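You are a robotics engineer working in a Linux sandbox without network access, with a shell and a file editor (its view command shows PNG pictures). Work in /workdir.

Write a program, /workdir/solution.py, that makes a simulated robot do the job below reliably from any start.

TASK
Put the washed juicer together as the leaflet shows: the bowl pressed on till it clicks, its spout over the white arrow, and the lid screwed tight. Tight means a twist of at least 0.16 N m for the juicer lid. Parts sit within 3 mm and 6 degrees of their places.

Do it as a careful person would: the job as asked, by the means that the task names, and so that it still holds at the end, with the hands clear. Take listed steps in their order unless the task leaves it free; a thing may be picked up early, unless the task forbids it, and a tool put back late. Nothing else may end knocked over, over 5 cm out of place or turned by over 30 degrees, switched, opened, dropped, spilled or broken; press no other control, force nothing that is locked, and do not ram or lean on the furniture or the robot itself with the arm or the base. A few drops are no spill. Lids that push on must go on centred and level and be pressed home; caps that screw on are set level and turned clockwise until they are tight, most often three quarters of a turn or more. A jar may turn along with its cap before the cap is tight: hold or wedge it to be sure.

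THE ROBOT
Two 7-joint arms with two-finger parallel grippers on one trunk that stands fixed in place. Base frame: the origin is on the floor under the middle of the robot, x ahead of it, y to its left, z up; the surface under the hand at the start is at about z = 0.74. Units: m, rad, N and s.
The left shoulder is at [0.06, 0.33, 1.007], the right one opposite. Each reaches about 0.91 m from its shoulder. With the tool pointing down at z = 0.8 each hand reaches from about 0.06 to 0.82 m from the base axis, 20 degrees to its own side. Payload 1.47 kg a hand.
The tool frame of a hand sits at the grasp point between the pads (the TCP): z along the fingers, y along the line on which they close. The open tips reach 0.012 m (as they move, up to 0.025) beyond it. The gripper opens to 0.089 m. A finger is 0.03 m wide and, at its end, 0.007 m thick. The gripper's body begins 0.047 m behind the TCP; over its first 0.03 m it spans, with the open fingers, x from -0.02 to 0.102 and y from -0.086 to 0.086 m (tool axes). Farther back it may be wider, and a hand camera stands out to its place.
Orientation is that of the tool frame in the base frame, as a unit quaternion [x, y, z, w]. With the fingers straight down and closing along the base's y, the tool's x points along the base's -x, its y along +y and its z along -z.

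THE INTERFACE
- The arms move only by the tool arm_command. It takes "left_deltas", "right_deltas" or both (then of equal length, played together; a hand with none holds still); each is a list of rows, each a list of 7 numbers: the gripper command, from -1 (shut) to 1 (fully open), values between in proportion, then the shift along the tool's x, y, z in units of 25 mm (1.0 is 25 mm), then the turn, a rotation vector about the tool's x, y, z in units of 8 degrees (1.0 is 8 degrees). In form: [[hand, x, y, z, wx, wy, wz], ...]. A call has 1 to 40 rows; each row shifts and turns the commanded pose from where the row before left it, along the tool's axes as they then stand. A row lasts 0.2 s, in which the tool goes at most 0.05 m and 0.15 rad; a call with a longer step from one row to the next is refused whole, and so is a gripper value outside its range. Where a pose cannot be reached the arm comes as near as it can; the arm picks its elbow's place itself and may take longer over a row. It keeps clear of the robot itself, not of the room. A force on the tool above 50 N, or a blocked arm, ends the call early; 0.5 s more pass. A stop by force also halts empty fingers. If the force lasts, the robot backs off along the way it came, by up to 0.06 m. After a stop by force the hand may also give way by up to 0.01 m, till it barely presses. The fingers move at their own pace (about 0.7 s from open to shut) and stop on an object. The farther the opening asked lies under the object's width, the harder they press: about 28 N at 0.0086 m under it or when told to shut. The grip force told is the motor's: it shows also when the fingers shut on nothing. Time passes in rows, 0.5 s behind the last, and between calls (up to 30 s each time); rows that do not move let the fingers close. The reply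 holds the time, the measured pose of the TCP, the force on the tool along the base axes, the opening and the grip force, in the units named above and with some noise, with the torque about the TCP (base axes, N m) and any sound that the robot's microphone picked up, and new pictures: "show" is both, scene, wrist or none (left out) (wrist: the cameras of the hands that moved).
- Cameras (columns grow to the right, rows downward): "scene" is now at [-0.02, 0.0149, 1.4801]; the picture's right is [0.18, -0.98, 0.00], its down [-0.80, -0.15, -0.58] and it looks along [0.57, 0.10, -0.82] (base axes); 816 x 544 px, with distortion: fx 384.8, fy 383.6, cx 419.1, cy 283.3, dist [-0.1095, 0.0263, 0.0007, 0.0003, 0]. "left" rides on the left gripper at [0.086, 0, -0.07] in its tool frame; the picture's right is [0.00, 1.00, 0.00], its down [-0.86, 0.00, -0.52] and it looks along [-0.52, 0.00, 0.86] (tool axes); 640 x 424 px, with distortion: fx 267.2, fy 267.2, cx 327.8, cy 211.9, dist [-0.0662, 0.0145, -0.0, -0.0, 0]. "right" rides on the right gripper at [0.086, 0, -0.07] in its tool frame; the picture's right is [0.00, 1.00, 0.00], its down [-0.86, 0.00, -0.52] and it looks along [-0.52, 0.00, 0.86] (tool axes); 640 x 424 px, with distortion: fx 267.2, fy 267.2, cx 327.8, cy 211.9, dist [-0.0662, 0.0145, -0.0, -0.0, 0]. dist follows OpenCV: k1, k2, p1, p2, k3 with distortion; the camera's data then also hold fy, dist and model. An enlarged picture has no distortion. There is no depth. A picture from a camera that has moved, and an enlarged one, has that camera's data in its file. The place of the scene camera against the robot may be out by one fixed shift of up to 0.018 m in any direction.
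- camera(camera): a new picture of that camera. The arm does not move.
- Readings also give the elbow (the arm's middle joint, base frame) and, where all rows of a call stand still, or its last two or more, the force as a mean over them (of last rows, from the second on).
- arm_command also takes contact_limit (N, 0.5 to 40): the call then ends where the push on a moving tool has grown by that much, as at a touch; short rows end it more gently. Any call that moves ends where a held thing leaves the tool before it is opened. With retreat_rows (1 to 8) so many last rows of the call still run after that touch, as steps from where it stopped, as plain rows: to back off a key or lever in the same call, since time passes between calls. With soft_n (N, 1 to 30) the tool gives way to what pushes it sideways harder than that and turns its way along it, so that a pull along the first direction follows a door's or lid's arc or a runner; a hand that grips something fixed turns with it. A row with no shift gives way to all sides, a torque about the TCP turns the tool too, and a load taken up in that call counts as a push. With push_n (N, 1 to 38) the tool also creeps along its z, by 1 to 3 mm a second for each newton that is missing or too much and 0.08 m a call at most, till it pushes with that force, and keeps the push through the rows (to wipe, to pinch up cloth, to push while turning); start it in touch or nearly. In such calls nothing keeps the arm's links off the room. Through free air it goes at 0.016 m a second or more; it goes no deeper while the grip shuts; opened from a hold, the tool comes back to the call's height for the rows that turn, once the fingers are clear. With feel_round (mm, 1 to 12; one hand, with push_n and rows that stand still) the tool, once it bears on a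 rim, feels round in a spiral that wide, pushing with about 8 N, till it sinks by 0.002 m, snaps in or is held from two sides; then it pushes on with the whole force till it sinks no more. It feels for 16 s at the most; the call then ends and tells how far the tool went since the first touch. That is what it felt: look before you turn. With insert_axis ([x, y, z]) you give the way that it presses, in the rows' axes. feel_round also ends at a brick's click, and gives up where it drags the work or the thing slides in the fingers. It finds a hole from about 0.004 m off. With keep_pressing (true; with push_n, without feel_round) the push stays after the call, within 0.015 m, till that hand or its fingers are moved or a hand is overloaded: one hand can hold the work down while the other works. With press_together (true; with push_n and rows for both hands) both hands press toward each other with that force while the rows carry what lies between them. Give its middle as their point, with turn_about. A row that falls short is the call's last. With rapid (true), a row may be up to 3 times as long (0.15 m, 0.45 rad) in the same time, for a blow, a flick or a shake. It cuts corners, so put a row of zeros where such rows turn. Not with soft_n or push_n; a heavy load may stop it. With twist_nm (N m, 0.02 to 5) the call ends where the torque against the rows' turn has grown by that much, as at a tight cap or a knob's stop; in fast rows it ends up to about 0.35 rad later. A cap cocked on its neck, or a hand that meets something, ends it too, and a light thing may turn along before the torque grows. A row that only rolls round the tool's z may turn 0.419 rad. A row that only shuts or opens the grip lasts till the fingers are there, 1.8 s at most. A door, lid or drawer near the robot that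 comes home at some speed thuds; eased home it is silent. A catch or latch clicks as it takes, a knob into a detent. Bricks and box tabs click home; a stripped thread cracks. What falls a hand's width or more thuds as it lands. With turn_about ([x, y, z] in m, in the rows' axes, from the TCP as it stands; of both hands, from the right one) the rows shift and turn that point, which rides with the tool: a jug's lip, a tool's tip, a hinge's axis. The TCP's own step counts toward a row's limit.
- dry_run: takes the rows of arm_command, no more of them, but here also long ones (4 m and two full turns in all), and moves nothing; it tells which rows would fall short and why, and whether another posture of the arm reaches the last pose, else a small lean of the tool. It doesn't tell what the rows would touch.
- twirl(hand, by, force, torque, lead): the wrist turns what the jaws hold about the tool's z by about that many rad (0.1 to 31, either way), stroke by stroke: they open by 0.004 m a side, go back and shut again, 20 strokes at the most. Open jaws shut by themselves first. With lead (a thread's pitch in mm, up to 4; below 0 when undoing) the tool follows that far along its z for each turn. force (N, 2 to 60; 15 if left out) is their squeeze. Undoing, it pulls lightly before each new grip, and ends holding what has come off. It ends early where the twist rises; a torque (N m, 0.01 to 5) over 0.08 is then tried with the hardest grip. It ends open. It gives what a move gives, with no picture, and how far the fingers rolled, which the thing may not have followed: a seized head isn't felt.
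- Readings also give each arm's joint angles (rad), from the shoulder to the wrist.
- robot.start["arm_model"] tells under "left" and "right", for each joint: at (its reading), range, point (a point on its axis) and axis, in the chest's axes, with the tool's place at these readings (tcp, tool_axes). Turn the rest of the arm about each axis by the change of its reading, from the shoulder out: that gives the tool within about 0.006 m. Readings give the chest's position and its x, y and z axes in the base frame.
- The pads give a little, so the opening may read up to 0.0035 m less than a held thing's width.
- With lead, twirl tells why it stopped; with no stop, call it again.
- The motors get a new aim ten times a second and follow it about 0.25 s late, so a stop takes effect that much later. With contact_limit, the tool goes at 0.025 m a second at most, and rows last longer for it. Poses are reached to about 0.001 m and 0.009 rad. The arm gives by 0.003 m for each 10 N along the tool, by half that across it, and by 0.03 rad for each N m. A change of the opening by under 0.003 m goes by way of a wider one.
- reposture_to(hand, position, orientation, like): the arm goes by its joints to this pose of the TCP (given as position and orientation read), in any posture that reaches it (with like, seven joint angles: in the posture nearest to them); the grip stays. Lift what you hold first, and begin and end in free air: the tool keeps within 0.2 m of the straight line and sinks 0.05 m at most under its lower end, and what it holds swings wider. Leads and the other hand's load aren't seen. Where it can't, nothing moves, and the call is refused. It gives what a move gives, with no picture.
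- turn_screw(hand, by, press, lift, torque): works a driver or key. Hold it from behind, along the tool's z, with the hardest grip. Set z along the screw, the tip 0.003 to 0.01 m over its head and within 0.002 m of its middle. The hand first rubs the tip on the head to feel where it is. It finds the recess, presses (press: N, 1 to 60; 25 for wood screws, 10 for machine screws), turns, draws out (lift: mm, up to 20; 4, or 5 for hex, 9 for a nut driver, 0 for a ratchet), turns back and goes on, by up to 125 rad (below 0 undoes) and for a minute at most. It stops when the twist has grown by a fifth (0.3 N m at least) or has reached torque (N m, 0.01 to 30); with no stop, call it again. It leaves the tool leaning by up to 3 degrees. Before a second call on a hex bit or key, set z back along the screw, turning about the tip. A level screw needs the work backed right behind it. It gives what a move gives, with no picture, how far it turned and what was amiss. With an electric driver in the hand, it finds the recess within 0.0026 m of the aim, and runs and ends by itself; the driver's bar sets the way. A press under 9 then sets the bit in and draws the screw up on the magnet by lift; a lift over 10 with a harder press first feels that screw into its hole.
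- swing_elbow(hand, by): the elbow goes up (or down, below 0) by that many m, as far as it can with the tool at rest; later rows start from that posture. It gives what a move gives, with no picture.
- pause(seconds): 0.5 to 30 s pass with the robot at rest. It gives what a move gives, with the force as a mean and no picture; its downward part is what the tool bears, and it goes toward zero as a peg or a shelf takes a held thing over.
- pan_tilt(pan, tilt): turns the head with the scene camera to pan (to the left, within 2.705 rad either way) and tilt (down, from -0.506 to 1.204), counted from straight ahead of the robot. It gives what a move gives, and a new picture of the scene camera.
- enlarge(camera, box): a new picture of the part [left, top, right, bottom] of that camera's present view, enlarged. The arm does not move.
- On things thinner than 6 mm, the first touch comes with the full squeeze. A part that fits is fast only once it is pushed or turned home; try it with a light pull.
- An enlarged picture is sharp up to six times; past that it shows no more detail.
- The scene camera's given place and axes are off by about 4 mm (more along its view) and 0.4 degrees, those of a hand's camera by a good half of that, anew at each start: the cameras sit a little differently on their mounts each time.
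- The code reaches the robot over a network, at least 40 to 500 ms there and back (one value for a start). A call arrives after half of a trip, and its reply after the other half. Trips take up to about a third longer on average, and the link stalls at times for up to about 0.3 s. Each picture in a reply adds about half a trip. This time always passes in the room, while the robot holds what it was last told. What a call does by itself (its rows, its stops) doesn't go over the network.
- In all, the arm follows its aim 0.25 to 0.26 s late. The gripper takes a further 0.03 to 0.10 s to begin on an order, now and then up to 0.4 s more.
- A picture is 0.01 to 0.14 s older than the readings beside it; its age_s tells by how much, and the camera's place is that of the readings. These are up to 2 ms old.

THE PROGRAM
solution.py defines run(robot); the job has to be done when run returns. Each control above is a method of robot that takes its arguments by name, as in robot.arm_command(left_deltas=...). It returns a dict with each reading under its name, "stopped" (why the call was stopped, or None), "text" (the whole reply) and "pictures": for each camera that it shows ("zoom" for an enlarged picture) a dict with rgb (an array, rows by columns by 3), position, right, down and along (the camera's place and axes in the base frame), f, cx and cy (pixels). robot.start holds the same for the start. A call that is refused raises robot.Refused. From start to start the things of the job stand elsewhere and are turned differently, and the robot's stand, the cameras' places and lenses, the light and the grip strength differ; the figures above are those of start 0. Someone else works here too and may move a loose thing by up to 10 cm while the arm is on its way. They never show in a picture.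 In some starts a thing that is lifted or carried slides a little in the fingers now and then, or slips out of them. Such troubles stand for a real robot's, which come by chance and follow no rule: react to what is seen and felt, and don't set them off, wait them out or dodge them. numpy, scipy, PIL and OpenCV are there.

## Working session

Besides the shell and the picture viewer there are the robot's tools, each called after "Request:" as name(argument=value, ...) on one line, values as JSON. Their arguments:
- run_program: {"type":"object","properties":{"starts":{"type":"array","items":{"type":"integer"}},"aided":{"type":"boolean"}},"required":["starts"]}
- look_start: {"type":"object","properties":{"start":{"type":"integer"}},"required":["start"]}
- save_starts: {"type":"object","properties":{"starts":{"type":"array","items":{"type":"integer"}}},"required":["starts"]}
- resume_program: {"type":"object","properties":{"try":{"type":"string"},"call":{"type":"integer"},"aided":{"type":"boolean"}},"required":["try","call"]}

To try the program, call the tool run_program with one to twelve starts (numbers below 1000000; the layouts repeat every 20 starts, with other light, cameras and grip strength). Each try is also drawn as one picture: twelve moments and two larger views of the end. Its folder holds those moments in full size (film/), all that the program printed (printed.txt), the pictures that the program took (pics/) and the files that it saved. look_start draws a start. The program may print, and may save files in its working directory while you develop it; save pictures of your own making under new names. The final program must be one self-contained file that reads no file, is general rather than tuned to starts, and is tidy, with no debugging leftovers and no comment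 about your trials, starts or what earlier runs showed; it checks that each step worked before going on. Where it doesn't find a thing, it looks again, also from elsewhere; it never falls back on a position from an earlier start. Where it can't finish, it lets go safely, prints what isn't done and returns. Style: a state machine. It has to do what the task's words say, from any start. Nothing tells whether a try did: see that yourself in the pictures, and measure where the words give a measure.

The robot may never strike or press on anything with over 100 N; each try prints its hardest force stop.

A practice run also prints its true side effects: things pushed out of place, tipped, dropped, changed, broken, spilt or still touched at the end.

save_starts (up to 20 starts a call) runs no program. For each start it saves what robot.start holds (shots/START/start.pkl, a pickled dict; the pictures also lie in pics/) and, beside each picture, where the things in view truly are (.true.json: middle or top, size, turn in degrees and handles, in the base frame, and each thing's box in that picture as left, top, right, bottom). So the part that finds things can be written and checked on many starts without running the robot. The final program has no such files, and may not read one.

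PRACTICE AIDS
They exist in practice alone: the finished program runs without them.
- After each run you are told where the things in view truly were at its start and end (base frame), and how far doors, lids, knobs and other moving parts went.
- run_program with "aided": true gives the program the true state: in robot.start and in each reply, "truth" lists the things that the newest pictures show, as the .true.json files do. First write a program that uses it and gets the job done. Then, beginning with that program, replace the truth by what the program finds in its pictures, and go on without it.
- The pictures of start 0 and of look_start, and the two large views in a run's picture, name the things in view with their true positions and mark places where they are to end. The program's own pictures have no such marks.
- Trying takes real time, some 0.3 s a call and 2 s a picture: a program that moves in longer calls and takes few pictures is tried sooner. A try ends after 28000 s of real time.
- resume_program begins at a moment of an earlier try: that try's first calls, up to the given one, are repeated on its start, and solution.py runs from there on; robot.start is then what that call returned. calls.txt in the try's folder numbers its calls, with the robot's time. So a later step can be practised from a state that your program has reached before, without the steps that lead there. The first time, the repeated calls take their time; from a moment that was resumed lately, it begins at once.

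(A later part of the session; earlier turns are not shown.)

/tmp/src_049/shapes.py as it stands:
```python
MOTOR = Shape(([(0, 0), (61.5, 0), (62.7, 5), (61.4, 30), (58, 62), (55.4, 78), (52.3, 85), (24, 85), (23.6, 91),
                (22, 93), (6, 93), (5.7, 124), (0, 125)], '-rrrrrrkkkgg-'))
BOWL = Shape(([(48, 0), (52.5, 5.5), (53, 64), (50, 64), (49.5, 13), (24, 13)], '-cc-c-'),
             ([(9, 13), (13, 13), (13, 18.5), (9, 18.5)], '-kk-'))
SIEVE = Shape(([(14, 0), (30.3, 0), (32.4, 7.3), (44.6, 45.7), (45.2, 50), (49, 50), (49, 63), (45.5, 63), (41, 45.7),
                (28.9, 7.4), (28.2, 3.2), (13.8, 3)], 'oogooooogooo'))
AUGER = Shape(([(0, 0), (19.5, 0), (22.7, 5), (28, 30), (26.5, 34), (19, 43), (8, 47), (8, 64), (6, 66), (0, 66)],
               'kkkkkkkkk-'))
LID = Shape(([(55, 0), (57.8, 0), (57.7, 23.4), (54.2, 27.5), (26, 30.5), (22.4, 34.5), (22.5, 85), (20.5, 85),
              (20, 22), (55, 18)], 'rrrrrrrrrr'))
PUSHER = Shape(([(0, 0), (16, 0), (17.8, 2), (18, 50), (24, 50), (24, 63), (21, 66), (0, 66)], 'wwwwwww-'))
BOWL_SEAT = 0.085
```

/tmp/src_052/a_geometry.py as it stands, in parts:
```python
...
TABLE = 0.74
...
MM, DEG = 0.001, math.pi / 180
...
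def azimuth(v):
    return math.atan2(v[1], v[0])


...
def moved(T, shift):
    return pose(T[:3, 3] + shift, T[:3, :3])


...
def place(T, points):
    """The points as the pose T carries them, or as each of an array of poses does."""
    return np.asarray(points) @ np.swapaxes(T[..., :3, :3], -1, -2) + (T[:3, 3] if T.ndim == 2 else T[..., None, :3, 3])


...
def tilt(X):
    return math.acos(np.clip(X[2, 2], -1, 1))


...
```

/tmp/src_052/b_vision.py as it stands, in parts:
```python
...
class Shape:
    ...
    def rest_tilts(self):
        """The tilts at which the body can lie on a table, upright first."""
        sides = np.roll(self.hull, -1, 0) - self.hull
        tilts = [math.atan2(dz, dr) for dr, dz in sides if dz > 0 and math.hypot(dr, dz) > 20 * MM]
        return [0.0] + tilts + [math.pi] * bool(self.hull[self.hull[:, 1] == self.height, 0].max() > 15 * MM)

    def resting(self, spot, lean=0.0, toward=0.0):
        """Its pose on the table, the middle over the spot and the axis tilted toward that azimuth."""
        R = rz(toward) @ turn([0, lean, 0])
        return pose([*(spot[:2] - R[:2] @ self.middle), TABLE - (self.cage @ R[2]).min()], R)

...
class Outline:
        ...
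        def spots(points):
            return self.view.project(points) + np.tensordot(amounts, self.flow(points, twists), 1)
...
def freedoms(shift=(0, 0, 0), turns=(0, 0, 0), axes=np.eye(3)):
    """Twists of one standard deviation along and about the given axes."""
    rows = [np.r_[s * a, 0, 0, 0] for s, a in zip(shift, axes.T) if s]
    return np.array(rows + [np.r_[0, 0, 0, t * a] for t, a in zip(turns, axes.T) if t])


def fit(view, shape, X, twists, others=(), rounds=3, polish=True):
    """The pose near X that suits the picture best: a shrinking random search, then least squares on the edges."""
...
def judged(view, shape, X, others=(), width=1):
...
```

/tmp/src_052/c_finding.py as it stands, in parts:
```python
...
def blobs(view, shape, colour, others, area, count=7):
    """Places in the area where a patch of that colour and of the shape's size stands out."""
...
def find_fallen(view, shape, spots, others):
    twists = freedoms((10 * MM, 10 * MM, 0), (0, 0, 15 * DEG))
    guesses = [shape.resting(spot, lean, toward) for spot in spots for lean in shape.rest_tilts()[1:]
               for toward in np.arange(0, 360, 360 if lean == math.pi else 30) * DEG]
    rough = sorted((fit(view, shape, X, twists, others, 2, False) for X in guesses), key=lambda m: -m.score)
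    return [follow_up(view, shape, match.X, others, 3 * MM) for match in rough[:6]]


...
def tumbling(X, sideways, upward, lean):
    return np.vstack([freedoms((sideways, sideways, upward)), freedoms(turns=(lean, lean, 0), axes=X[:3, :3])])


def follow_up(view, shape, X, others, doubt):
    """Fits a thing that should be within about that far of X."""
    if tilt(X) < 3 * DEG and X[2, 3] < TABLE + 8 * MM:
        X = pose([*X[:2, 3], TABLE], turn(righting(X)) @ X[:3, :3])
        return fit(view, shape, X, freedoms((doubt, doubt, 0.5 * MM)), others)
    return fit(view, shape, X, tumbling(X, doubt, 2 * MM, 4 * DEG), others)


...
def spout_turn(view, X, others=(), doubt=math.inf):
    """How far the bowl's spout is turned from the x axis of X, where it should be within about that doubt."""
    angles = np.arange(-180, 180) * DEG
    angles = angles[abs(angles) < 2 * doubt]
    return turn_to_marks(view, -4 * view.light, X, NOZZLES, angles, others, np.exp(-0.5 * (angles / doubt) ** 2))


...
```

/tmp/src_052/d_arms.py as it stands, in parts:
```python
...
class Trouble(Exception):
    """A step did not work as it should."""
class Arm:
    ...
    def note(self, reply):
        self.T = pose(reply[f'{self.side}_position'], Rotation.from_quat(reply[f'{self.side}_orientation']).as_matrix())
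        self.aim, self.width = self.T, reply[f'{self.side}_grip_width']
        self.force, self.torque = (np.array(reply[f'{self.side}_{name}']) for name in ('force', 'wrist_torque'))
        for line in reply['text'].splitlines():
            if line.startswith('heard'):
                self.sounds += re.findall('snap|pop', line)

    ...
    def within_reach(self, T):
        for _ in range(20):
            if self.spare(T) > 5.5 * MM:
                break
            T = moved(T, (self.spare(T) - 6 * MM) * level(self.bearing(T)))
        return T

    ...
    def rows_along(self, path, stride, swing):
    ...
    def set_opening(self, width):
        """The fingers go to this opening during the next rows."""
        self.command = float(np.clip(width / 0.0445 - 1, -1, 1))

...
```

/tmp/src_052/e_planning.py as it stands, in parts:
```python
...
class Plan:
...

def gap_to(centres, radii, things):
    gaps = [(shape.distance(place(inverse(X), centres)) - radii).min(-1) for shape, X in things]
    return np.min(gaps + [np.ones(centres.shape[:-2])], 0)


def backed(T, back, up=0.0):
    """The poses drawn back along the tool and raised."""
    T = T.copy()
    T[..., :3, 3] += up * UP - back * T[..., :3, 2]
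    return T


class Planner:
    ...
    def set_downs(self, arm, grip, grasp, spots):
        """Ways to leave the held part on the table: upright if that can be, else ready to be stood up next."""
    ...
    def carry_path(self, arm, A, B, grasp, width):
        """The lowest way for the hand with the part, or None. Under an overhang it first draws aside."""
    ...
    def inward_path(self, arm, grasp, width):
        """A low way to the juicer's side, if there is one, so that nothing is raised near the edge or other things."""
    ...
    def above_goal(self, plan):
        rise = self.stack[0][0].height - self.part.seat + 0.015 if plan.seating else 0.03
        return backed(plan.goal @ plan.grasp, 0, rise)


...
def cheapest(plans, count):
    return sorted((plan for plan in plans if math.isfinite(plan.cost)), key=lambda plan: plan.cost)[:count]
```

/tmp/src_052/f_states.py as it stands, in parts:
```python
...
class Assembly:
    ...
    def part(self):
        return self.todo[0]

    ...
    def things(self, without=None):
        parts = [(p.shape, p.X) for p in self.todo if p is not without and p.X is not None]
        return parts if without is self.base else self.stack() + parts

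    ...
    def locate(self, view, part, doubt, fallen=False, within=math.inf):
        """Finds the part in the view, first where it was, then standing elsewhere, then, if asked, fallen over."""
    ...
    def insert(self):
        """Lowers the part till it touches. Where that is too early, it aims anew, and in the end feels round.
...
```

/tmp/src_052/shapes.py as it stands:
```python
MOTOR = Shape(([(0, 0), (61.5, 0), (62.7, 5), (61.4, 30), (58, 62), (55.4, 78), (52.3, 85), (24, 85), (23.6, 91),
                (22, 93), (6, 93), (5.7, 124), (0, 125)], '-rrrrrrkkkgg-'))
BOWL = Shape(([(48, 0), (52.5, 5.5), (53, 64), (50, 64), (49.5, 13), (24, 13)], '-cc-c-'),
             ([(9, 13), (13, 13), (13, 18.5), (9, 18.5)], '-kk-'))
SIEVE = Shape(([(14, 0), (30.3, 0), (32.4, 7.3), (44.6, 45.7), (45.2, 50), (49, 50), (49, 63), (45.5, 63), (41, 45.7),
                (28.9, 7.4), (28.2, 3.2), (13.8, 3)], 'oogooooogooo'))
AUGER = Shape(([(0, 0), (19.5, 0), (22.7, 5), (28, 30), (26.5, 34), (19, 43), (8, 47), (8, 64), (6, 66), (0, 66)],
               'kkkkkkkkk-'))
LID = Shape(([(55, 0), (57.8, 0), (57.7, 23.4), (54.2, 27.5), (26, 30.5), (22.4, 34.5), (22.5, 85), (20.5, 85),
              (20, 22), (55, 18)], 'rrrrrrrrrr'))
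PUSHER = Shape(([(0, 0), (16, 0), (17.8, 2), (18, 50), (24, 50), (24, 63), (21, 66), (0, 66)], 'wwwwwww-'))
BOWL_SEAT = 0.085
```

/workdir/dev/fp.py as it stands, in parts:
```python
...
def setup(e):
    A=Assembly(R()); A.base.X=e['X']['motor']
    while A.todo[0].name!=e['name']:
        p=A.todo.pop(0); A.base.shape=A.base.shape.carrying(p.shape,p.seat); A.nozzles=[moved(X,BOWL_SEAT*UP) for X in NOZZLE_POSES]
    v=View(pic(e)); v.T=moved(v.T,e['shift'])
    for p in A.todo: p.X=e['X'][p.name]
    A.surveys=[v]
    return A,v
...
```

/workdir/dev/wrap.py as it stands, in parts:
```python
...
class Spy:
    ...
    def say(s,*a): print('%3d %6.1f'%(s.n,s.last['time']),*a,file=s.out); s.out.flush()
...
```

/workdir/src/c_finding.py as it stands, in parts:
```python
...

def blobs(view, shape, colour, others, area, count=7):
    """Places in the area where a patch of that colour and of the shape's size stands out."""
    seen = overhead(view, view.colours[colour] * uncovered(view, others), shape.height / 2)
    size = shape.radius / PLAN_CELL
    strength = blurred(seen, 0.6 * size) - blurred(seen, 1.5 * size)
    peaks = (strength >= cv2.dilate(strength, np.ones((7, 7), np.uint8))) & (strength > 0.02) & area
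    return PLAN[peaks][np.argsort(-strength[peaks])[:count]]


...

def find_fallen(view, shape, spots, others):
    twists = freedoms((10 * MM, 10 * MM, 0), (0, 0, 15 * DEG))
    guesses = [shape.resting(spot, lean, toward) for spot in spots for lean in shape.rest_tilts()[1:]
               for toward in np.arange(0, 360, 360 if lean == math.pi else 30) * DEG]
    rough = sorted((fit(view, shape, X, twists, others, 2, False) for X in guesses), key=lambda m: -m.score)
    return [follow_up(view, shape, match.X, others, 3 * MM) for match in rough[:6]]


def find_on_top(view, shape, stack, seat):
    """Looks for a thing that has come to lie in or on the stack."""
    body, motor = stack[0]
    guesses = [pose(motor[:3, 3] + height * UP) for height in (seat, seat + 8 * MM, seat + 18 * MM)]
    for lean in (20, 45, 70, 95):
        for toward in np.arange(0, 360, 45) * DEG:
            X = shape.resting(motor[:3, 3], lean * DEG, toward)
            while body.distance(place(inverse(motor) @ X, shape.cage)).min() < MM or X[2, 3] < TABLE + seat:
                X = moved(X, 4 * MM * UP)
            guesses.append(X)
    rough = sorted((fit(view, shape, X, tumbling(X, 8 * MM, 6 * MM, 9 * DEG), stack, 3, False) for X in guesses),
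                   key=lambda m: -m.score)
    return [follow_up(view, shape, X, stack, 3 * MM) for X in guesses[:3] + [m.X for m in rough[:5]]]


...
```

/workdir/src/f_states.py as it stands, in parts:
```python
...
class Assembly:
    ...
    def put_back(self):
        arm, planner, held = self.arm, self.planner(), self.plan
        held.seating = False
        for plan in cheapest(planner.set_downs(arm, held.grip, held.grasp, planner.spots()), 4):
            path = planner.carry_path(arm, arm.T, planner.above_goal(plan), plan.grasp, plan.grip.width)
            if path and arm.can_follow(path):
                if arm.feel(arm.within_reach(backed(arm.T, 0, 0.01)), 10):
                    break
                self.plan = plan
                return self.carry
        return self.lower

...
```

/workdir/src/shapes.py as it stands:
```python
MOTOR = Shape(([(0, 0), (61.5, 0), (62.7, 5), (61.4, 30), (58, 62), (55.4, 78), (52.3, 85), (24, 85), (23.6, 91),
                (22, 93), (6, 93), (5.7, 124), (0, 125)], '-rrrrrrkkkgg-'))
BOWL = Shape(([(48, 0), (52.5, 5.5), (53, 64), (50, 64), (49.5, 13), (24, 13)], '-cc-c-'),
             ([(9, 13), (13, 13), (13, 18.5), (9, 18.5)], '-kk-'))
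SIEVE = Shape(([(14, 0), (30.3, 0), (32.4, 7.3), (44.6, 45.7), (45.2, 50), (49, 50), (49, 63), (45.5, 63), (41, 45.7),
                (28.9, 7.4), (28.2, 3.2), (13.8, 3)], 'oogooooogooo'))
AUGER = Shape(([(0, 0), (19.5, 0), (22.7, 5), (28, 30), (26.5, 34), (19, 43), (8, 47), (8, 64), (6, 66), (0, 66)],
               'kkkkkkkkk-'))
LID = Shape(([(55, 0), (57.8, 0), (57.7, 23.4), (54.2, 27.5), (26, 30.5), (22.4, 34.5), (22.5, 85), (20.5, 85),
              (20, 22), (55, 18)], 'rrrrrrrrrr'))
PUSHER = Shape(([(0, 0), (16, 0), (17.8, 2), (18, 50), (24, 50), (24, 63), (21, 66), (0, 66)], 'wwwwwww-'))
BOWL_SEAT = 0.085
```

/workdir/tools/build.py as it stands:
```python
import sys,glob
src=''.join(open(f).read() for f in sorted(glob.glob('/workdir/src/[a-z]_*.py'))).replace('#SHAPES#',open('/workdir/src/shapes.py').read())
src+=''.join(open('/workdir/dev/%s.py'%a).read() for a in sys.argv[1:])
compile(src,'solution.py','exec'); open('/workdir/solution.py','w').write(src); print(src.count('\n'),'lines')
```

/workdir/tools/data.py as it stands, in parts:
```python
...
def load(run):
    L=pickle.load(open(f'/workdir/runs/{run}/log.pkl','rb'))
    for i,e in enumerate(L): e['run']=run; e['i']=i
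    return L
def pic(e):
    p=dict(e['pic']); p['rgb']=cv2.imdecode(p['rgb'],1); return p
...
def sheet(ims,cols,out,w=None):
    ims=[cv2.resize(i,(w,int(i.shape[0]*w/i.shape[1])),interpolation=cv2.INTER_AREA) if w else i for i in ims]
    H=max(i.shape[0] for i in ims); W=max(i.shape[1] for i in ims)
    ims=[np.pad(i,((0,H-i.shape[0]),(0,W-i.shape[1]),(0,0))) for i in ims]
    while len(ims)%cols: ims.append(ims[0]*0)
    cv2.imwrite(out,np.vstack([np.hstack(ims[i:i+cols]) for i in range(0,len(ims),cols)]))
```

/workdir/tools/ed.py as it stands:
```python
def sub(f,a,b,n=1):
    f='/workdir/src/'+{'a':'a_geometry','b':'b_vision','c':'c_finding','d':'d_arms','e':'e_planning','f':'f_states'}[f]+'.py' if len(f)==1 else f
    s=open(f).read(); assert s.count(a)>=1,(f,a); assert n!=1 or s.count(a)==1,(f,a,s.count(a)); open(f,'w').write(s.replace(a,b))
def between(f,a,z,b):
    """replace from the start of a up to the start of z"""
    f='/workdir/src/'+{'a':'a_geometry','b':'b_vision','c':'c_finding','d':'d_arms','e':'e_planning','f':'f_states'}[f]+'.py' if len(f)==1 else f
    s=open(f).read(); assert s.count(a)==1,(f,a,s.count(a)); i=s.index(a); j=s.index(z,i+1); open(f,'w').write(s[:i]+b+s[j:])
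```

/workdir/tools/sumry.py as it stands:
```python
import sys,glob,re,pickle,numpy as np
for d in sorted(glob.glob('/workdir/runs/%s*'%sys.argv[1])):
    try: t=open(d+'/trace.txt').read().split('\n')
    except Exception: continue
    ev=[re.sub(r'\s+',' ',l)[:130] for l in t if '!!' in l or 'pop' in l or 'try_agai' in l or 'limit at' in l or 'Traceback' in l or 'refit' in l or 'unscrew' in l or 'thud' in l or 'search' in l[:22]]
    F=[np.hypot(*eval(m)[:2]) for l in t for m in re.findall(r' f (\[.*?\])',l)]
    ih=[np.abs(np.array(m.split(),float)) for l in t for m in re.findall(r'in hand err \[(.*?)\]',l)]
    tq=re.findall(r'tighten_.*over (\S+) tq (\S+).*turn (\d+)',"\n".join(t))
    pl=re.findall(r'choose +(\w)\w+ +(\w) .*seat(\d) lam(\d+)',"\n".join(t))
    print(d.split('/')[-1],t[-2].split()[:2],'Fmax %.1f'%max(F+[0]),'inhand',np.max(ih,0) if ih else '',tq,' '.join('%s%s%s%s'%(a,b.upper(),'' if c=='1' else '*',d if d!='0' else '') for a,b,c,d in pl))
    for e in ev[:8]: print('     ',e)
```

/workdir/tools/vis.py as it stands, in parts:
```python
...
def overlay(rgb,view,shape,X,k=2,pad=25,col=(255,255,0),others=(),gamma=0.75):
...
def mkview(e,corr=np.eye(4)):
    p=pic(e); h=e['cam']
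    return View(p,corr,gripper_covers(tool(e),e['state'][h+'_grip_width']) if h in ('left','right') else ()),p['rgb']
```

```bash
cd /workdir && cut -c1-220 runs/053_start163/trace.txt; python3 tools/sumry.py 053 | cut -c1-200 | grep -v TEST
```

```text
  4    8.7 survey   bowl   l at [642 350 772] t0 err [-5.3 -8.9  0.3] t0 yaw -1.1 (1.7s)
  5    8.7 read_arr bowl   l at [642 350 772] t0 err [-5.3 -8.9  0.3] t0 yaw -1.1 motor [574.2  68.9 740. ] -0.0 (0.1s)
 19   47.8 calibrat bowl   r at [642 350 772] t0 err [-5.3 -8.9  0.3] t0 yaw -1.1 motor [570.7  74.8 740. ] -0.0 (0.8s)
 23   60.2 survey   bowl   r at [647 362 772] t0 err [-0.   3.2  0.2] t0 yaw -0.9 leaflet 0.766 edge 0.316 front 0.411 (0.5s)
 24   60.2 choose   bowl   l at [647 362 772] t0 plan c0.0 seat1 lam0 lean 0/0 roll -0.2/0.0 goal [0.57 0.07 0.83] t0 (0.1s)
 26   64.8 approach bowl   l at [646 359 772] t0 err [-0.6  0.5  0.1] t0 yaw -0.9 (0.1s)
 31   72.7 close_in bowl   l at [646 360 772] t0 err [-1.   1.2  0.5] t0 yaw -0.5 (0.2s)
 34   75.7 take_hol bowl   l at [645 359 780] t0 err [-0.   0.6  0.4] t0 yaw -0.6 w 4.7 over -76.6 (0.1s)
 36   80.9 carry    bowl   l at [511 111 912] t0 w 4.7 over 55.2 (0.0s)
 36   80.9   !! align Trouble('TEST put_back')
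 36   80.9 align    bowl   l at [511 111 912] t0 w 4.7 over 55.2 (0.0s)
 36   80.9 recover  bowl   l at [511 111 912] t0 w 4.7 over 55.2 (0.0s)
 36   80.9 put_back bowl   l at [511 111 912] t0 w 4.7 over 55.2 (0.0s)
 37   84.3 lower    bowl   l at [510 111 863] t0 w 4.7 over 6.4 (0.0s)
 39   86.8 let_go   bowl   l (0.0s)
 43   94.2 survey   bowl   l at [568 168 792] t85 err [-23.7  -4.4 -12.6] t67 yaw -118.2 leaflet 0.766 edge 0.316 front 0.411 (4.6s)
 44   94.2 choose   bowl   l at [568 168 792] t85 plan c3.1 seat1 lam20 lean 65/20 roll -2.0/-1.7 goal [0.57 0.07 0.83] t0 (0.1s)
 47  105.4   !! approach Trouble('the bowl is not where it was')
 47  105.4 approach bowl   l at [568 168 792] t85 err [-23.7  -4.4 -12.6] t67 yaw -118.2 (6.3s)
 49  115.6 recover  bowl   l (0.0s)
 53  124.9 survey   bowl   l at [568 168 792] t85 err [-23.7  -4.3 -12.6] t67 yaw -118.1 leaflet 0.766 edge 0.316 front 0.411 (4.2s)
 54  124.9 choose   bowl   l at [568 168 792] t85 plan c3.3 seat1 lam20 lean 66/20 roll -2.0/-1.4 goal [0.57 0.07 0.83] t0 (0.1s)
 58  142.1 approach bowl   l at [570 181 793] t91 err [-22.1   9.1 -11.5] t67 yaw 130.0 (5.5s)
 58  142.1   !! choose Trouble('no way to take hold of the bowl')
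 58  142.1 Traceback (most recent call last):
  File "solution.py", line 1672, in g
    return nxt or f(self)
                  ~^^^^^^
  File "solution.py", line 1334, in choose
    raise Trouble(f'no way to take hold of the {self.part.name}')
<run_path>.Trouble: no way to take hold of the bowl

During handling of the above exception, another exception occurred:

Traceback (most recent call last):
  File "solution.py", line 1702, in run
    try: _watch(Assembly,spy)(spy).run()
         ~~~~~~~~~~~~~~~~~~~~~~~~~~~~~^^
  File "solution.py", line 1104, in run
    state = state()
  File "solution.py", line 1686, in g
    P=self.plan; T=p.X@P.grasp; U=P.goal@P.grasp
                   ~~~^~~~~~~~
ValueError: matmul: Input operand 0 does not have enough dimensions (has 0, gufunc core with signature (n?,k),(k,m?)->(n?,m?) requires 1)

053_start158 ['296', '606.1'] Fmax 1.4 inhand [1.4 1.3 0.7] [('-3.0', '0.29', '348'), ('-1.8', '0.29', '348')] bL bL sR aR aR lL pR pR
      209 434.4 unscrew_ lid l at [570 -25 926] t1 w 43.7 over 3.4 tq -0.06 F [0.1 0. 3.1] turn 0 (0.1s)
      210 437.4 try_agai lid l at [570 -26 967] t1 w 43.7 over 44.2 (0.0s)
053_start159 ['296', '585.2'] Fmax 1.7 inhand [11.1 18.9  5.1] [('0.8', '0.30', '342'), ('0.2', '0.28', '342')] bL bL sR aR aR30 lL pR pR
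      119 215.2 !! set_down Trouble('the part slipped out of the fingers')
      211 424.4 unscrew_ lid l at [569 -75 930] t2 w 43.7 over 8.0 tq 0.03 F [ 0.2 -0.4 3.2] turn 0 (0.1s)
      212 427.1 try_agai lid l at [569 -75 968] t2 w 43.7 over 45.3 (0.0s)
053_start160 ['298', '589.8'] Fmax 1.6 inhand [0.8 1.3 1.1] [('-1.4', '0.52', '346'), ('-2.2', '0.29', '346')] bL bL sR aR10 aR lL pR pR
      213 422.9 unscrew_ lid l at [569 -24 928] t2 w 43.0 over 5.1 tq -0.01 F [-0.9 -0.7 2.5] turn 0 (0.1s)
      214 425.8 try_agai lid l at [568 -23 967] t2 w 43.0 over 44.9 (0.0s)
053_start161 ['295', '666.8'] Fmax 1.4 inhand [1.5 1.  1.2] [('-0.7', '0.29', '342'), ('0.0', '0.28', '342')] bL bL10 sR15 aR20 aR20 lL pL10 pL10
      210 481.0 unscrew_ lid l at [671 74 927] t2 w 44.7 over 5.0 tq -0.04 F [ 0.8 -0.5 2.9] turn 0 (0.1s)
      211 484.1 try_agai lid l at [671 74 968] t2 w 44.7 over 45.2 (0.0s)
053_start162 ['364', '763.9'] Fmax 3.4 inhand [1.5 1.2 0.7] [('-0.4', '0.29', '346'), ('-2.6', '0.31', '346')] bL bL bL sR sR aR aR aR10 aR lL pR pR
       36 86.9 !! carry Trouble('the part slipped out of the fingers')
      140 274.0 !! carry Trouble('the part slipped out of the fingers')
      159 309.5 .. arm_command ['heard: thud'] stopped in row 13 (right hand): the held thing left the tool; the commanded pose is now t
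      159 309.5 !! carry Trouble('the part slipped out of the fingers')
      278 588.1 unscrew_ lid l at [570 -25 929] t2 w 43.5 over 6.5 tq 0.01 F [-1. -1. 2.7] turn 0 (0.1s)
053_start163 [] Fmax 0.0 inhand  [] bL bL20 bL20
       47 105.4 !! approach Trouble('the bowl is not where it was')
       58 142.1 !! choose Trouble('no way to take hold of the bowl')
       58 142.1 Traceback (most recent call last):
      Traceback (most recent call last):
```

View /workdir/runs/053_start163/film.png

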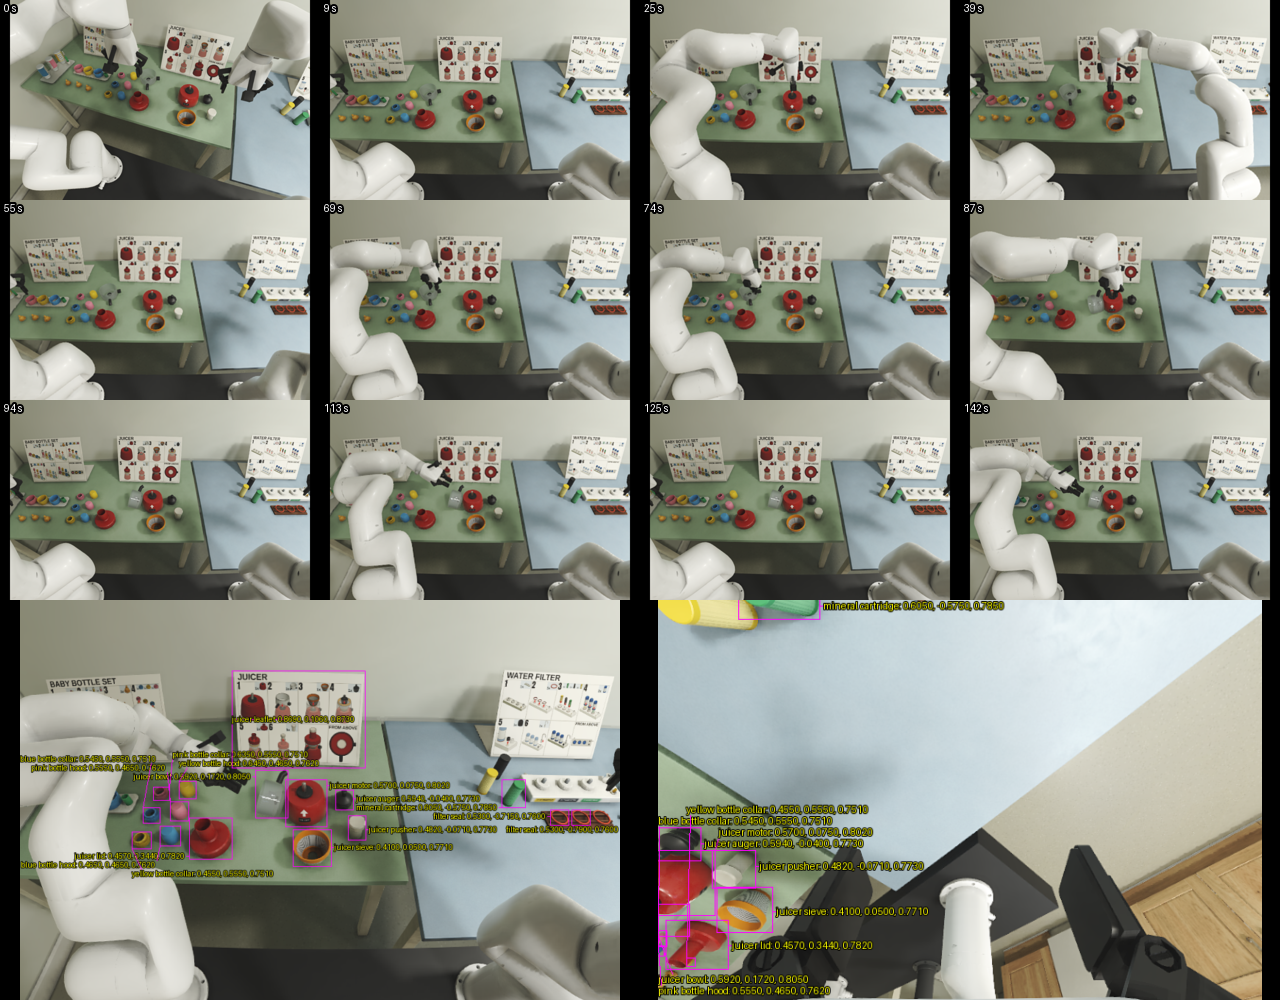

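```bash
cd /workdir && sed -i 's/if name==.choose. and self.plan:/if name=="choose" and self.plan and p.X is not None:/' dev/wrap.py && python3 tools/build.py && cat tools/vis.py && cat > dev/lean.py <<'E'
import sys,time; sys.path.insert(0,'/workdir/dev')
from fp import *
L=load('053_start163')
ims=[]
for e in L:
    if e['n']>=39 and e['cam']!='scene':
        print(e['i'],e['n'],e['tag'],e['cam'],e['truth']['bowl'])
        im=pic(e)['rgb'][...,::-1]; ims.append(im)
sheet(ims[:6],3,'/tmp/a.png',640)
E
python3 dev/lean.py
```

```text
1634 lines
import sys; sys.path.insert(0,'/workdir/tools')
from data import load,pic,runs,tool,true,sheet
import glob
_src=''.join(open(f).read() for f in sorted(glob.glob('/workdir/src/[a-z]_*.py'))).replace('#SHAPES#',open('/workdir/src/shapes.py').read())
open('/tmp/built.py','w').write(_src)
exec(compile(_src,'/tmp/built.py','exec'))
SH=dict(motor=MOTOR,bowl=BOWL,sieve=SIEVE,auger=AUGER,lid=LID,pusher=PUSHER)
def overlay(rgb,view,shape,X,k=2,pad=25,col=(255,255,0),others=(),gamma=0.75):
    o=Outline(view,shape,X,others)
    if len(o.uv)==0: return np.zeros((50,50,3),np.uint8)
    lo=np.maximum(o.uv.min(0)-pad,0).astype(int); hi=np.minimum(o.uv.max(0)+pad,view.size).astype(int)
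    if k is None: k=380/max(hi-lo)
    im=(255*(rgb[lo[1]:hi[1],lo[0]:hi[0],::-1]/255.)**gamma).astype(np.uint8)
    im=cv2.resize(im,None,fx=k,fy=k,interpolation=cv2.INTER_CUBIC)
    for u,v in (o.uv-lo+0.5)*k-0.5: cv2.circle(im,(int(u*16),int(v*16)),14,col,-1,cv2.LINE_AA,4)
    return im
def mkview(e,corr=np.eye(4)):
    p=pic(e); h=e['cam']
    return View(p,corr,gripper_covers(tool(e),e['state'][h+'_grip_width']) if h in ('left','right') else ()),p['rgb']
19 43 survey zoom {'name': 'juicer bowl', 'centre': [0.592, 0.172, 0.805], 'size': [0.128, 0.149, 0.064], 'yaw': 17.0, 'tilt': 67, 'foot_top_z': [0.703, 0.908]}
20 46 approach left {'name': 'juicer bowl', 'centre': [0.592, 0.172, 0.805], 'size': [0.128, 0.149, 0.064], 'yaw': 17.0, 'tilt': 67, 'foot_top_z': [0.703, 0.908]}
21 47 approach left {'name': 'juicer bowl', 'centre': [0.592, 0.172, 0.805], 'size': [0.128, 0.149, 0.064], 'yaw': 17.0, 'tilt': 67, 'foot_top_z': [0.703, 0.908]}
23 53 survey zoom {'name': 'juicer bowl', 'centre': [0.592, 0.172, 0.805], 'size': [0.128, 0.149, 0.064], 'yaw': 17.0, 'tilt': 67, 'foot_top_z': [0.703, 0.908]}
24 56 approach left {'name': 'juicer bowl', 'centre': [0.592, 0.172, 0.805], 'size': [0.128, 0.149, 0.064], 'yaw': 17.0, 'tilt': 67, 'foot_top_z': [0.703, 0.908]}
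25 57 approach left {'name': 'juicer bowl', 'centre': [0.592, 0.172, 0.805], 'size': [0.128, 0.149, 0.064], 'yaw': 17.0, 'tilt': 67, 'foot_top_z': [0.703, 0.908]}
```

View /tmp/a.png

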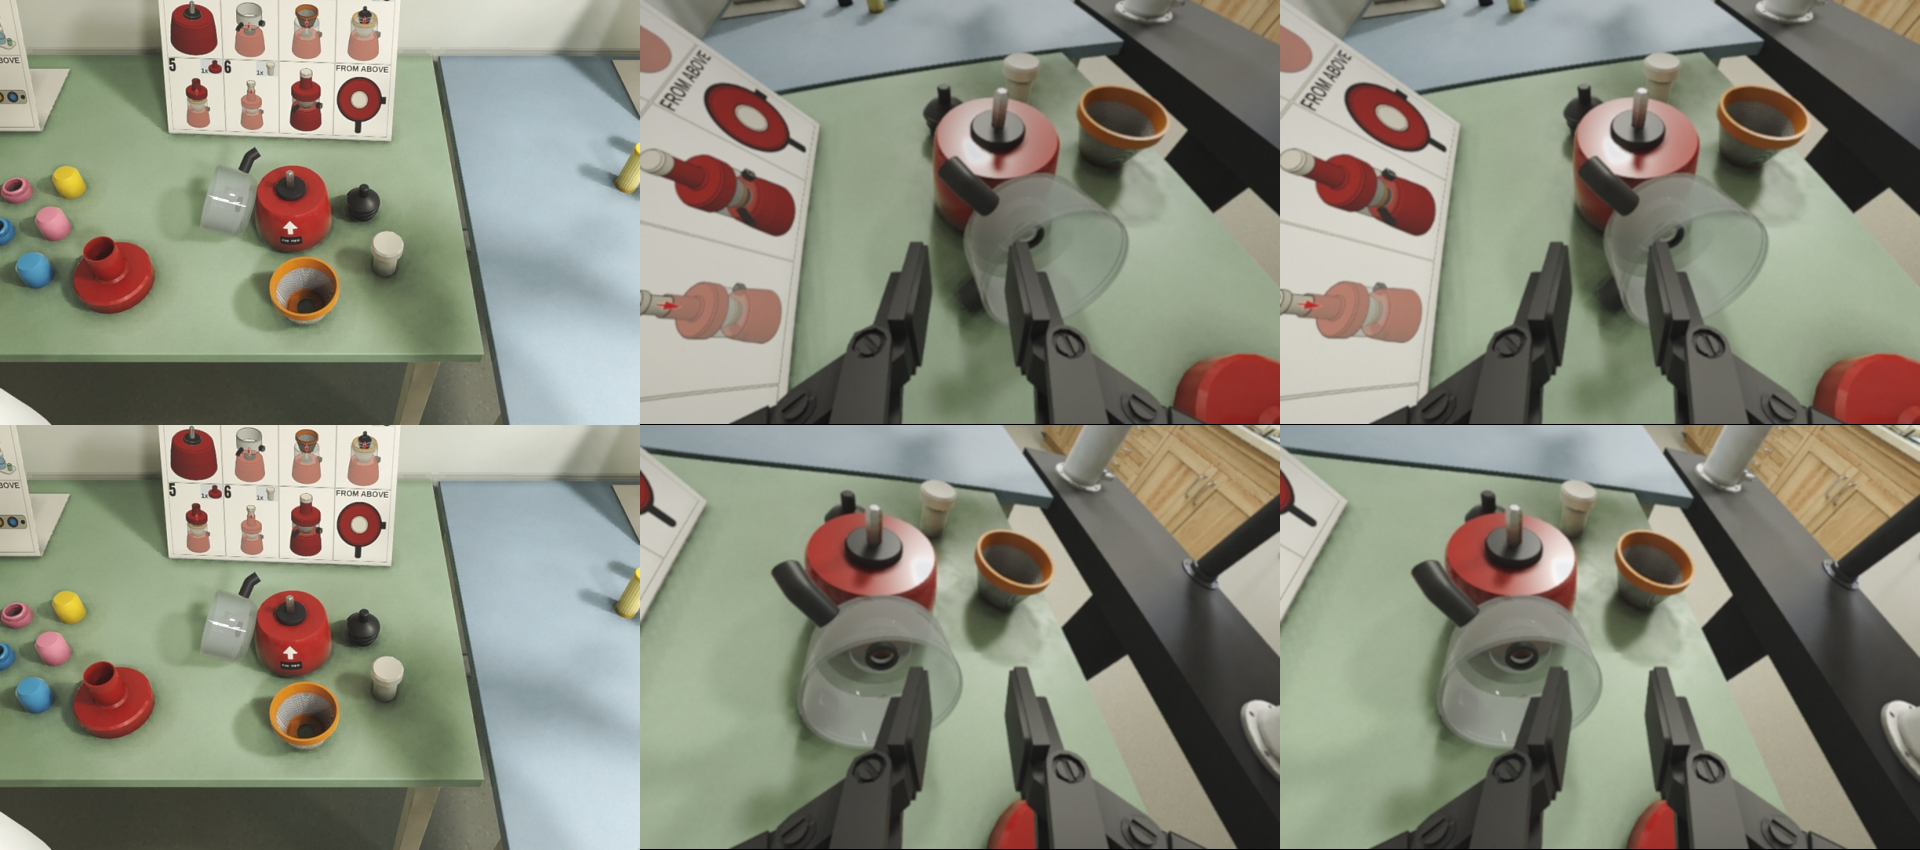

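```bash
cd /workdir && python3 - <<'E'
import sys; sys.path.insert(0,'tools')
from ed import *
between('c','def find_fallen','def find_on_top','''def find_fallen(view, shape, spots, others):
    """Looks for a thing that lies at one of the spots, or leans there against one of the others."""
    def guesses(leans):
        return [shape.resting(spot, lean, toward) for spot in spots for lean in leans
                for toward in np.arange(0, 360, 360 if lean == math.pi else 30) * DEG]

    def best(guessed, twists, rounds, count):
        rough = sorted((fit(view, shape, X, twists(X), others, rounds, False) for X in guessed), key=lambda m: -m.score)
        return [follow_up(view, shape, match.X, others, 3 * MM) for match in rough[:count]]

    def propped(X, within):
        return gap_to(place(X, shape.cage), 0, others) < within and place(X, shape.cage)[:, 2].min() < TABLE + 0.012

    lying = best(guesses(shape.rest_tilts()[1:]), lambda X: freedoms((10 * MM, 10 * MM, 0), (0, 0, 15 * DEG)), 2, 6)
    leaning = best([X for X in guesses((30 * DEG, 60 * DEG)) if propped(X, 0.015)],
                   lambda X: tumbling(X, 10 * MM, MM, 12 * DEG), 3, 4)
    return lying + [match for match in leaning if propped(match.X, 8 * MM)]


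''')
s=open('src/e_planning.py').read()
g=s[s.index('def gap_to'):s.index('def backed')]
sub('e',g,'')
sub('c','def blobs(',g+'def blobs(')
E
cat > dev/lean.py <<'E'
import sys,time; sys.path.insert(0,'/workdir/dev')
from fp import *
L=load('053_start163')
ims=[]
for e in L:
    if e['n']>=39 and e['cam']!='scene':
        A,v=setup(e)
        if e['cam']!='zoom': v,rgb=mkview(e,e['corr'][e['cam']])
        rgb=pic(e)['rgb']
        p=A.part; X0=p.X; 
        if e['cam']=='zoom': p.X=None
        t=time.time(); ok=A.locate(v,p,5*MM,True); 
        print(e['i'],e['cam'],ok,'%.1fs'%(time.time()-t),end=' ')
        if ok:
            m=judged(v,p.shape,p.X,A.things(p)); print(np.round(place(p.X,p.shape.middle),3),round(tilt(p.X)/DEG),round(azimuth(p.X[:3,2])/DEG),'%.2f %.2f'%(m.edges,m.colour),spout_turn(v,p.X))
            ims.append(overlay(rgb,v,p.shape,p.X,None))
sheet(ims,3,'/tmp/a.png')
E
python3 dev/lean.py
```

```text
19 zoom True 3.7s [0.566 0.176 0.799] 66 91 0.31 0.88 (np.float64(-0.00039203739641267707), 0.6170641630887985)
20 left False 1.9s 21 left True 1.8s [0.567 0.175 0.793] 68 85 0.26 0.62 (np.float64(-0.0019724338539073728), 0.5251737833023071)
23 zoom True 3.7s [0.567 0.176 0.798] 66 91 0.32 0.88 (np.float64(-0.0016960084495840544), 0.6176785379648209)
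24 left True 0.1s [0.57  0.181 0.794] 91 -30 0.28 0.67 (np.float64(-0.00015521806773079877), 0.38767410814762115)
25 left True 0.1s [0.57  0.181 0.794] 91 -30 0.28 0.67 (np.float64(-0.00018129817753015018), 0.3826161175966263)
```

View /tmp/a.png

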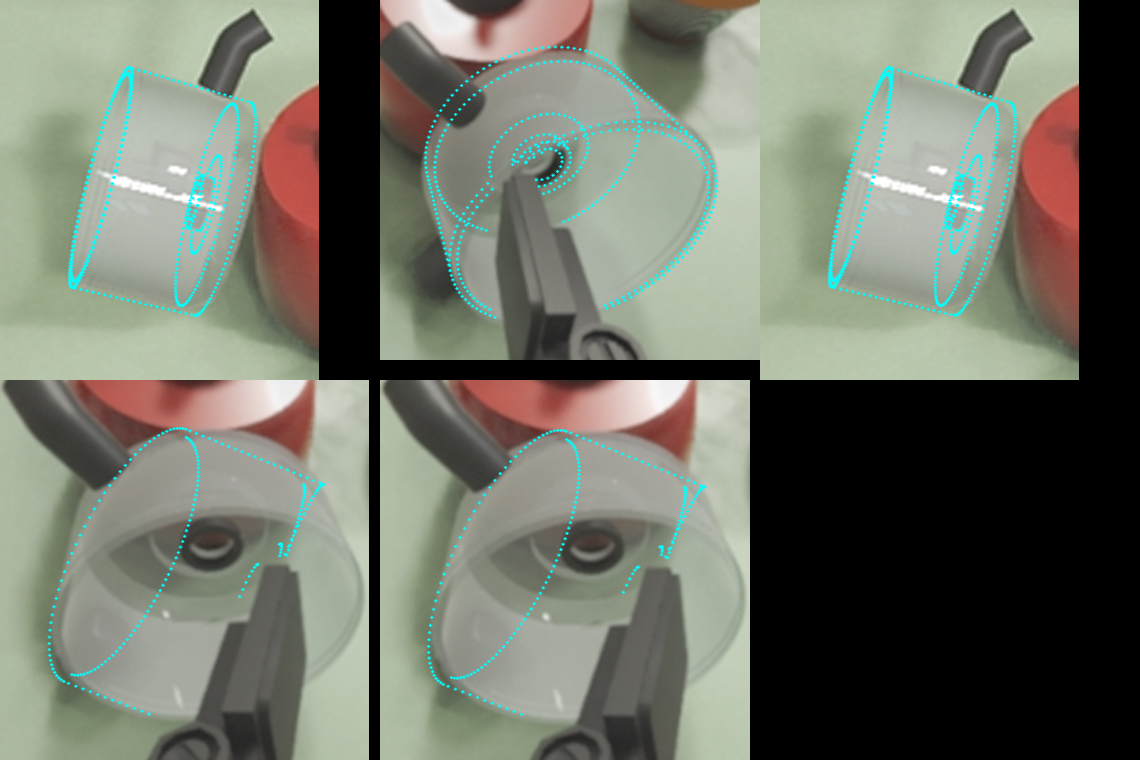

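```bash
cd /workdir && python3 - <<'E'
import sys; sys.path.insert(0,'tools')
from ed import *
sub('f','''        held.seating = False
        for plan in cheapest(planner.set_downs(arm, held.grip, held.grasp, planner.spots()), 4):
''','''        held.seating = False
        whence = Plan(5 * tilt(self.part.X), arm, held.grip, held.grasp, self.part.X, False)
        for plan in cheapest([whence, *planner.set_downs(arm, held.grip, held.grasp, planner.spots())], 4):
''')
E
cat > dev/drops.py <<'E'


_DROPPED=set(); _RNG=np.random.default_rng(int(_time.time()*1000)%2**31)
WHICH=('bowl','sieve','lid')
def HOOK(self,spy,name):
    if name=='carry' and self.plan.seating and self.part.name not in _DROPPED and self.part.name in WHICH:
        _DROPPED.add(self.part.name)
        arm,plan,planner=self.arm,self.plan,self.planner()
        above=planner.above_goal(plan); beside=arm.within_reach(moved(above,-0.07*above[:3,0]*[1,1,0]))
        lead=planner.inward_path(arm,plan.grasp,plan.grip.width)
        path=planner.carry_path(arm,lead[-1] if lead else arm.T,beside,plan.grasp,plan.grip.width)
        n0=len(arm.rows_along(lead,0.03,0.145)) if lead else 0
        rows=arm.rows_along(lead+path,0.03,0.145); k=n0+int(_RNG.uniform(0.25,1.0)*(len(rows)-n0))
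        d=[[-1.0,*map(float,r)] for r in rows[:k]]+[[min(1,(plan.grip.width+0.012)/0.0445-1),*map(float,r)] for r in (rows+[[0]*6]*2)[k:k+2]]
        arm.set_opening(plan.grip.width+0.012)
        for i in range(0,len(d),40): arm.note(self.robot.arm_command(**{arm.side+'_deltas':d[i:i+40]}))
        arm.holding=None; spy.say('FORCED DROP at row',k,'of',len(rows),np.round(arm.T[:3,3],2))
        raise Trouble('dropped on purpose')
E
python3 tools/build.py wrap drops
```

```text
1734 lines
```

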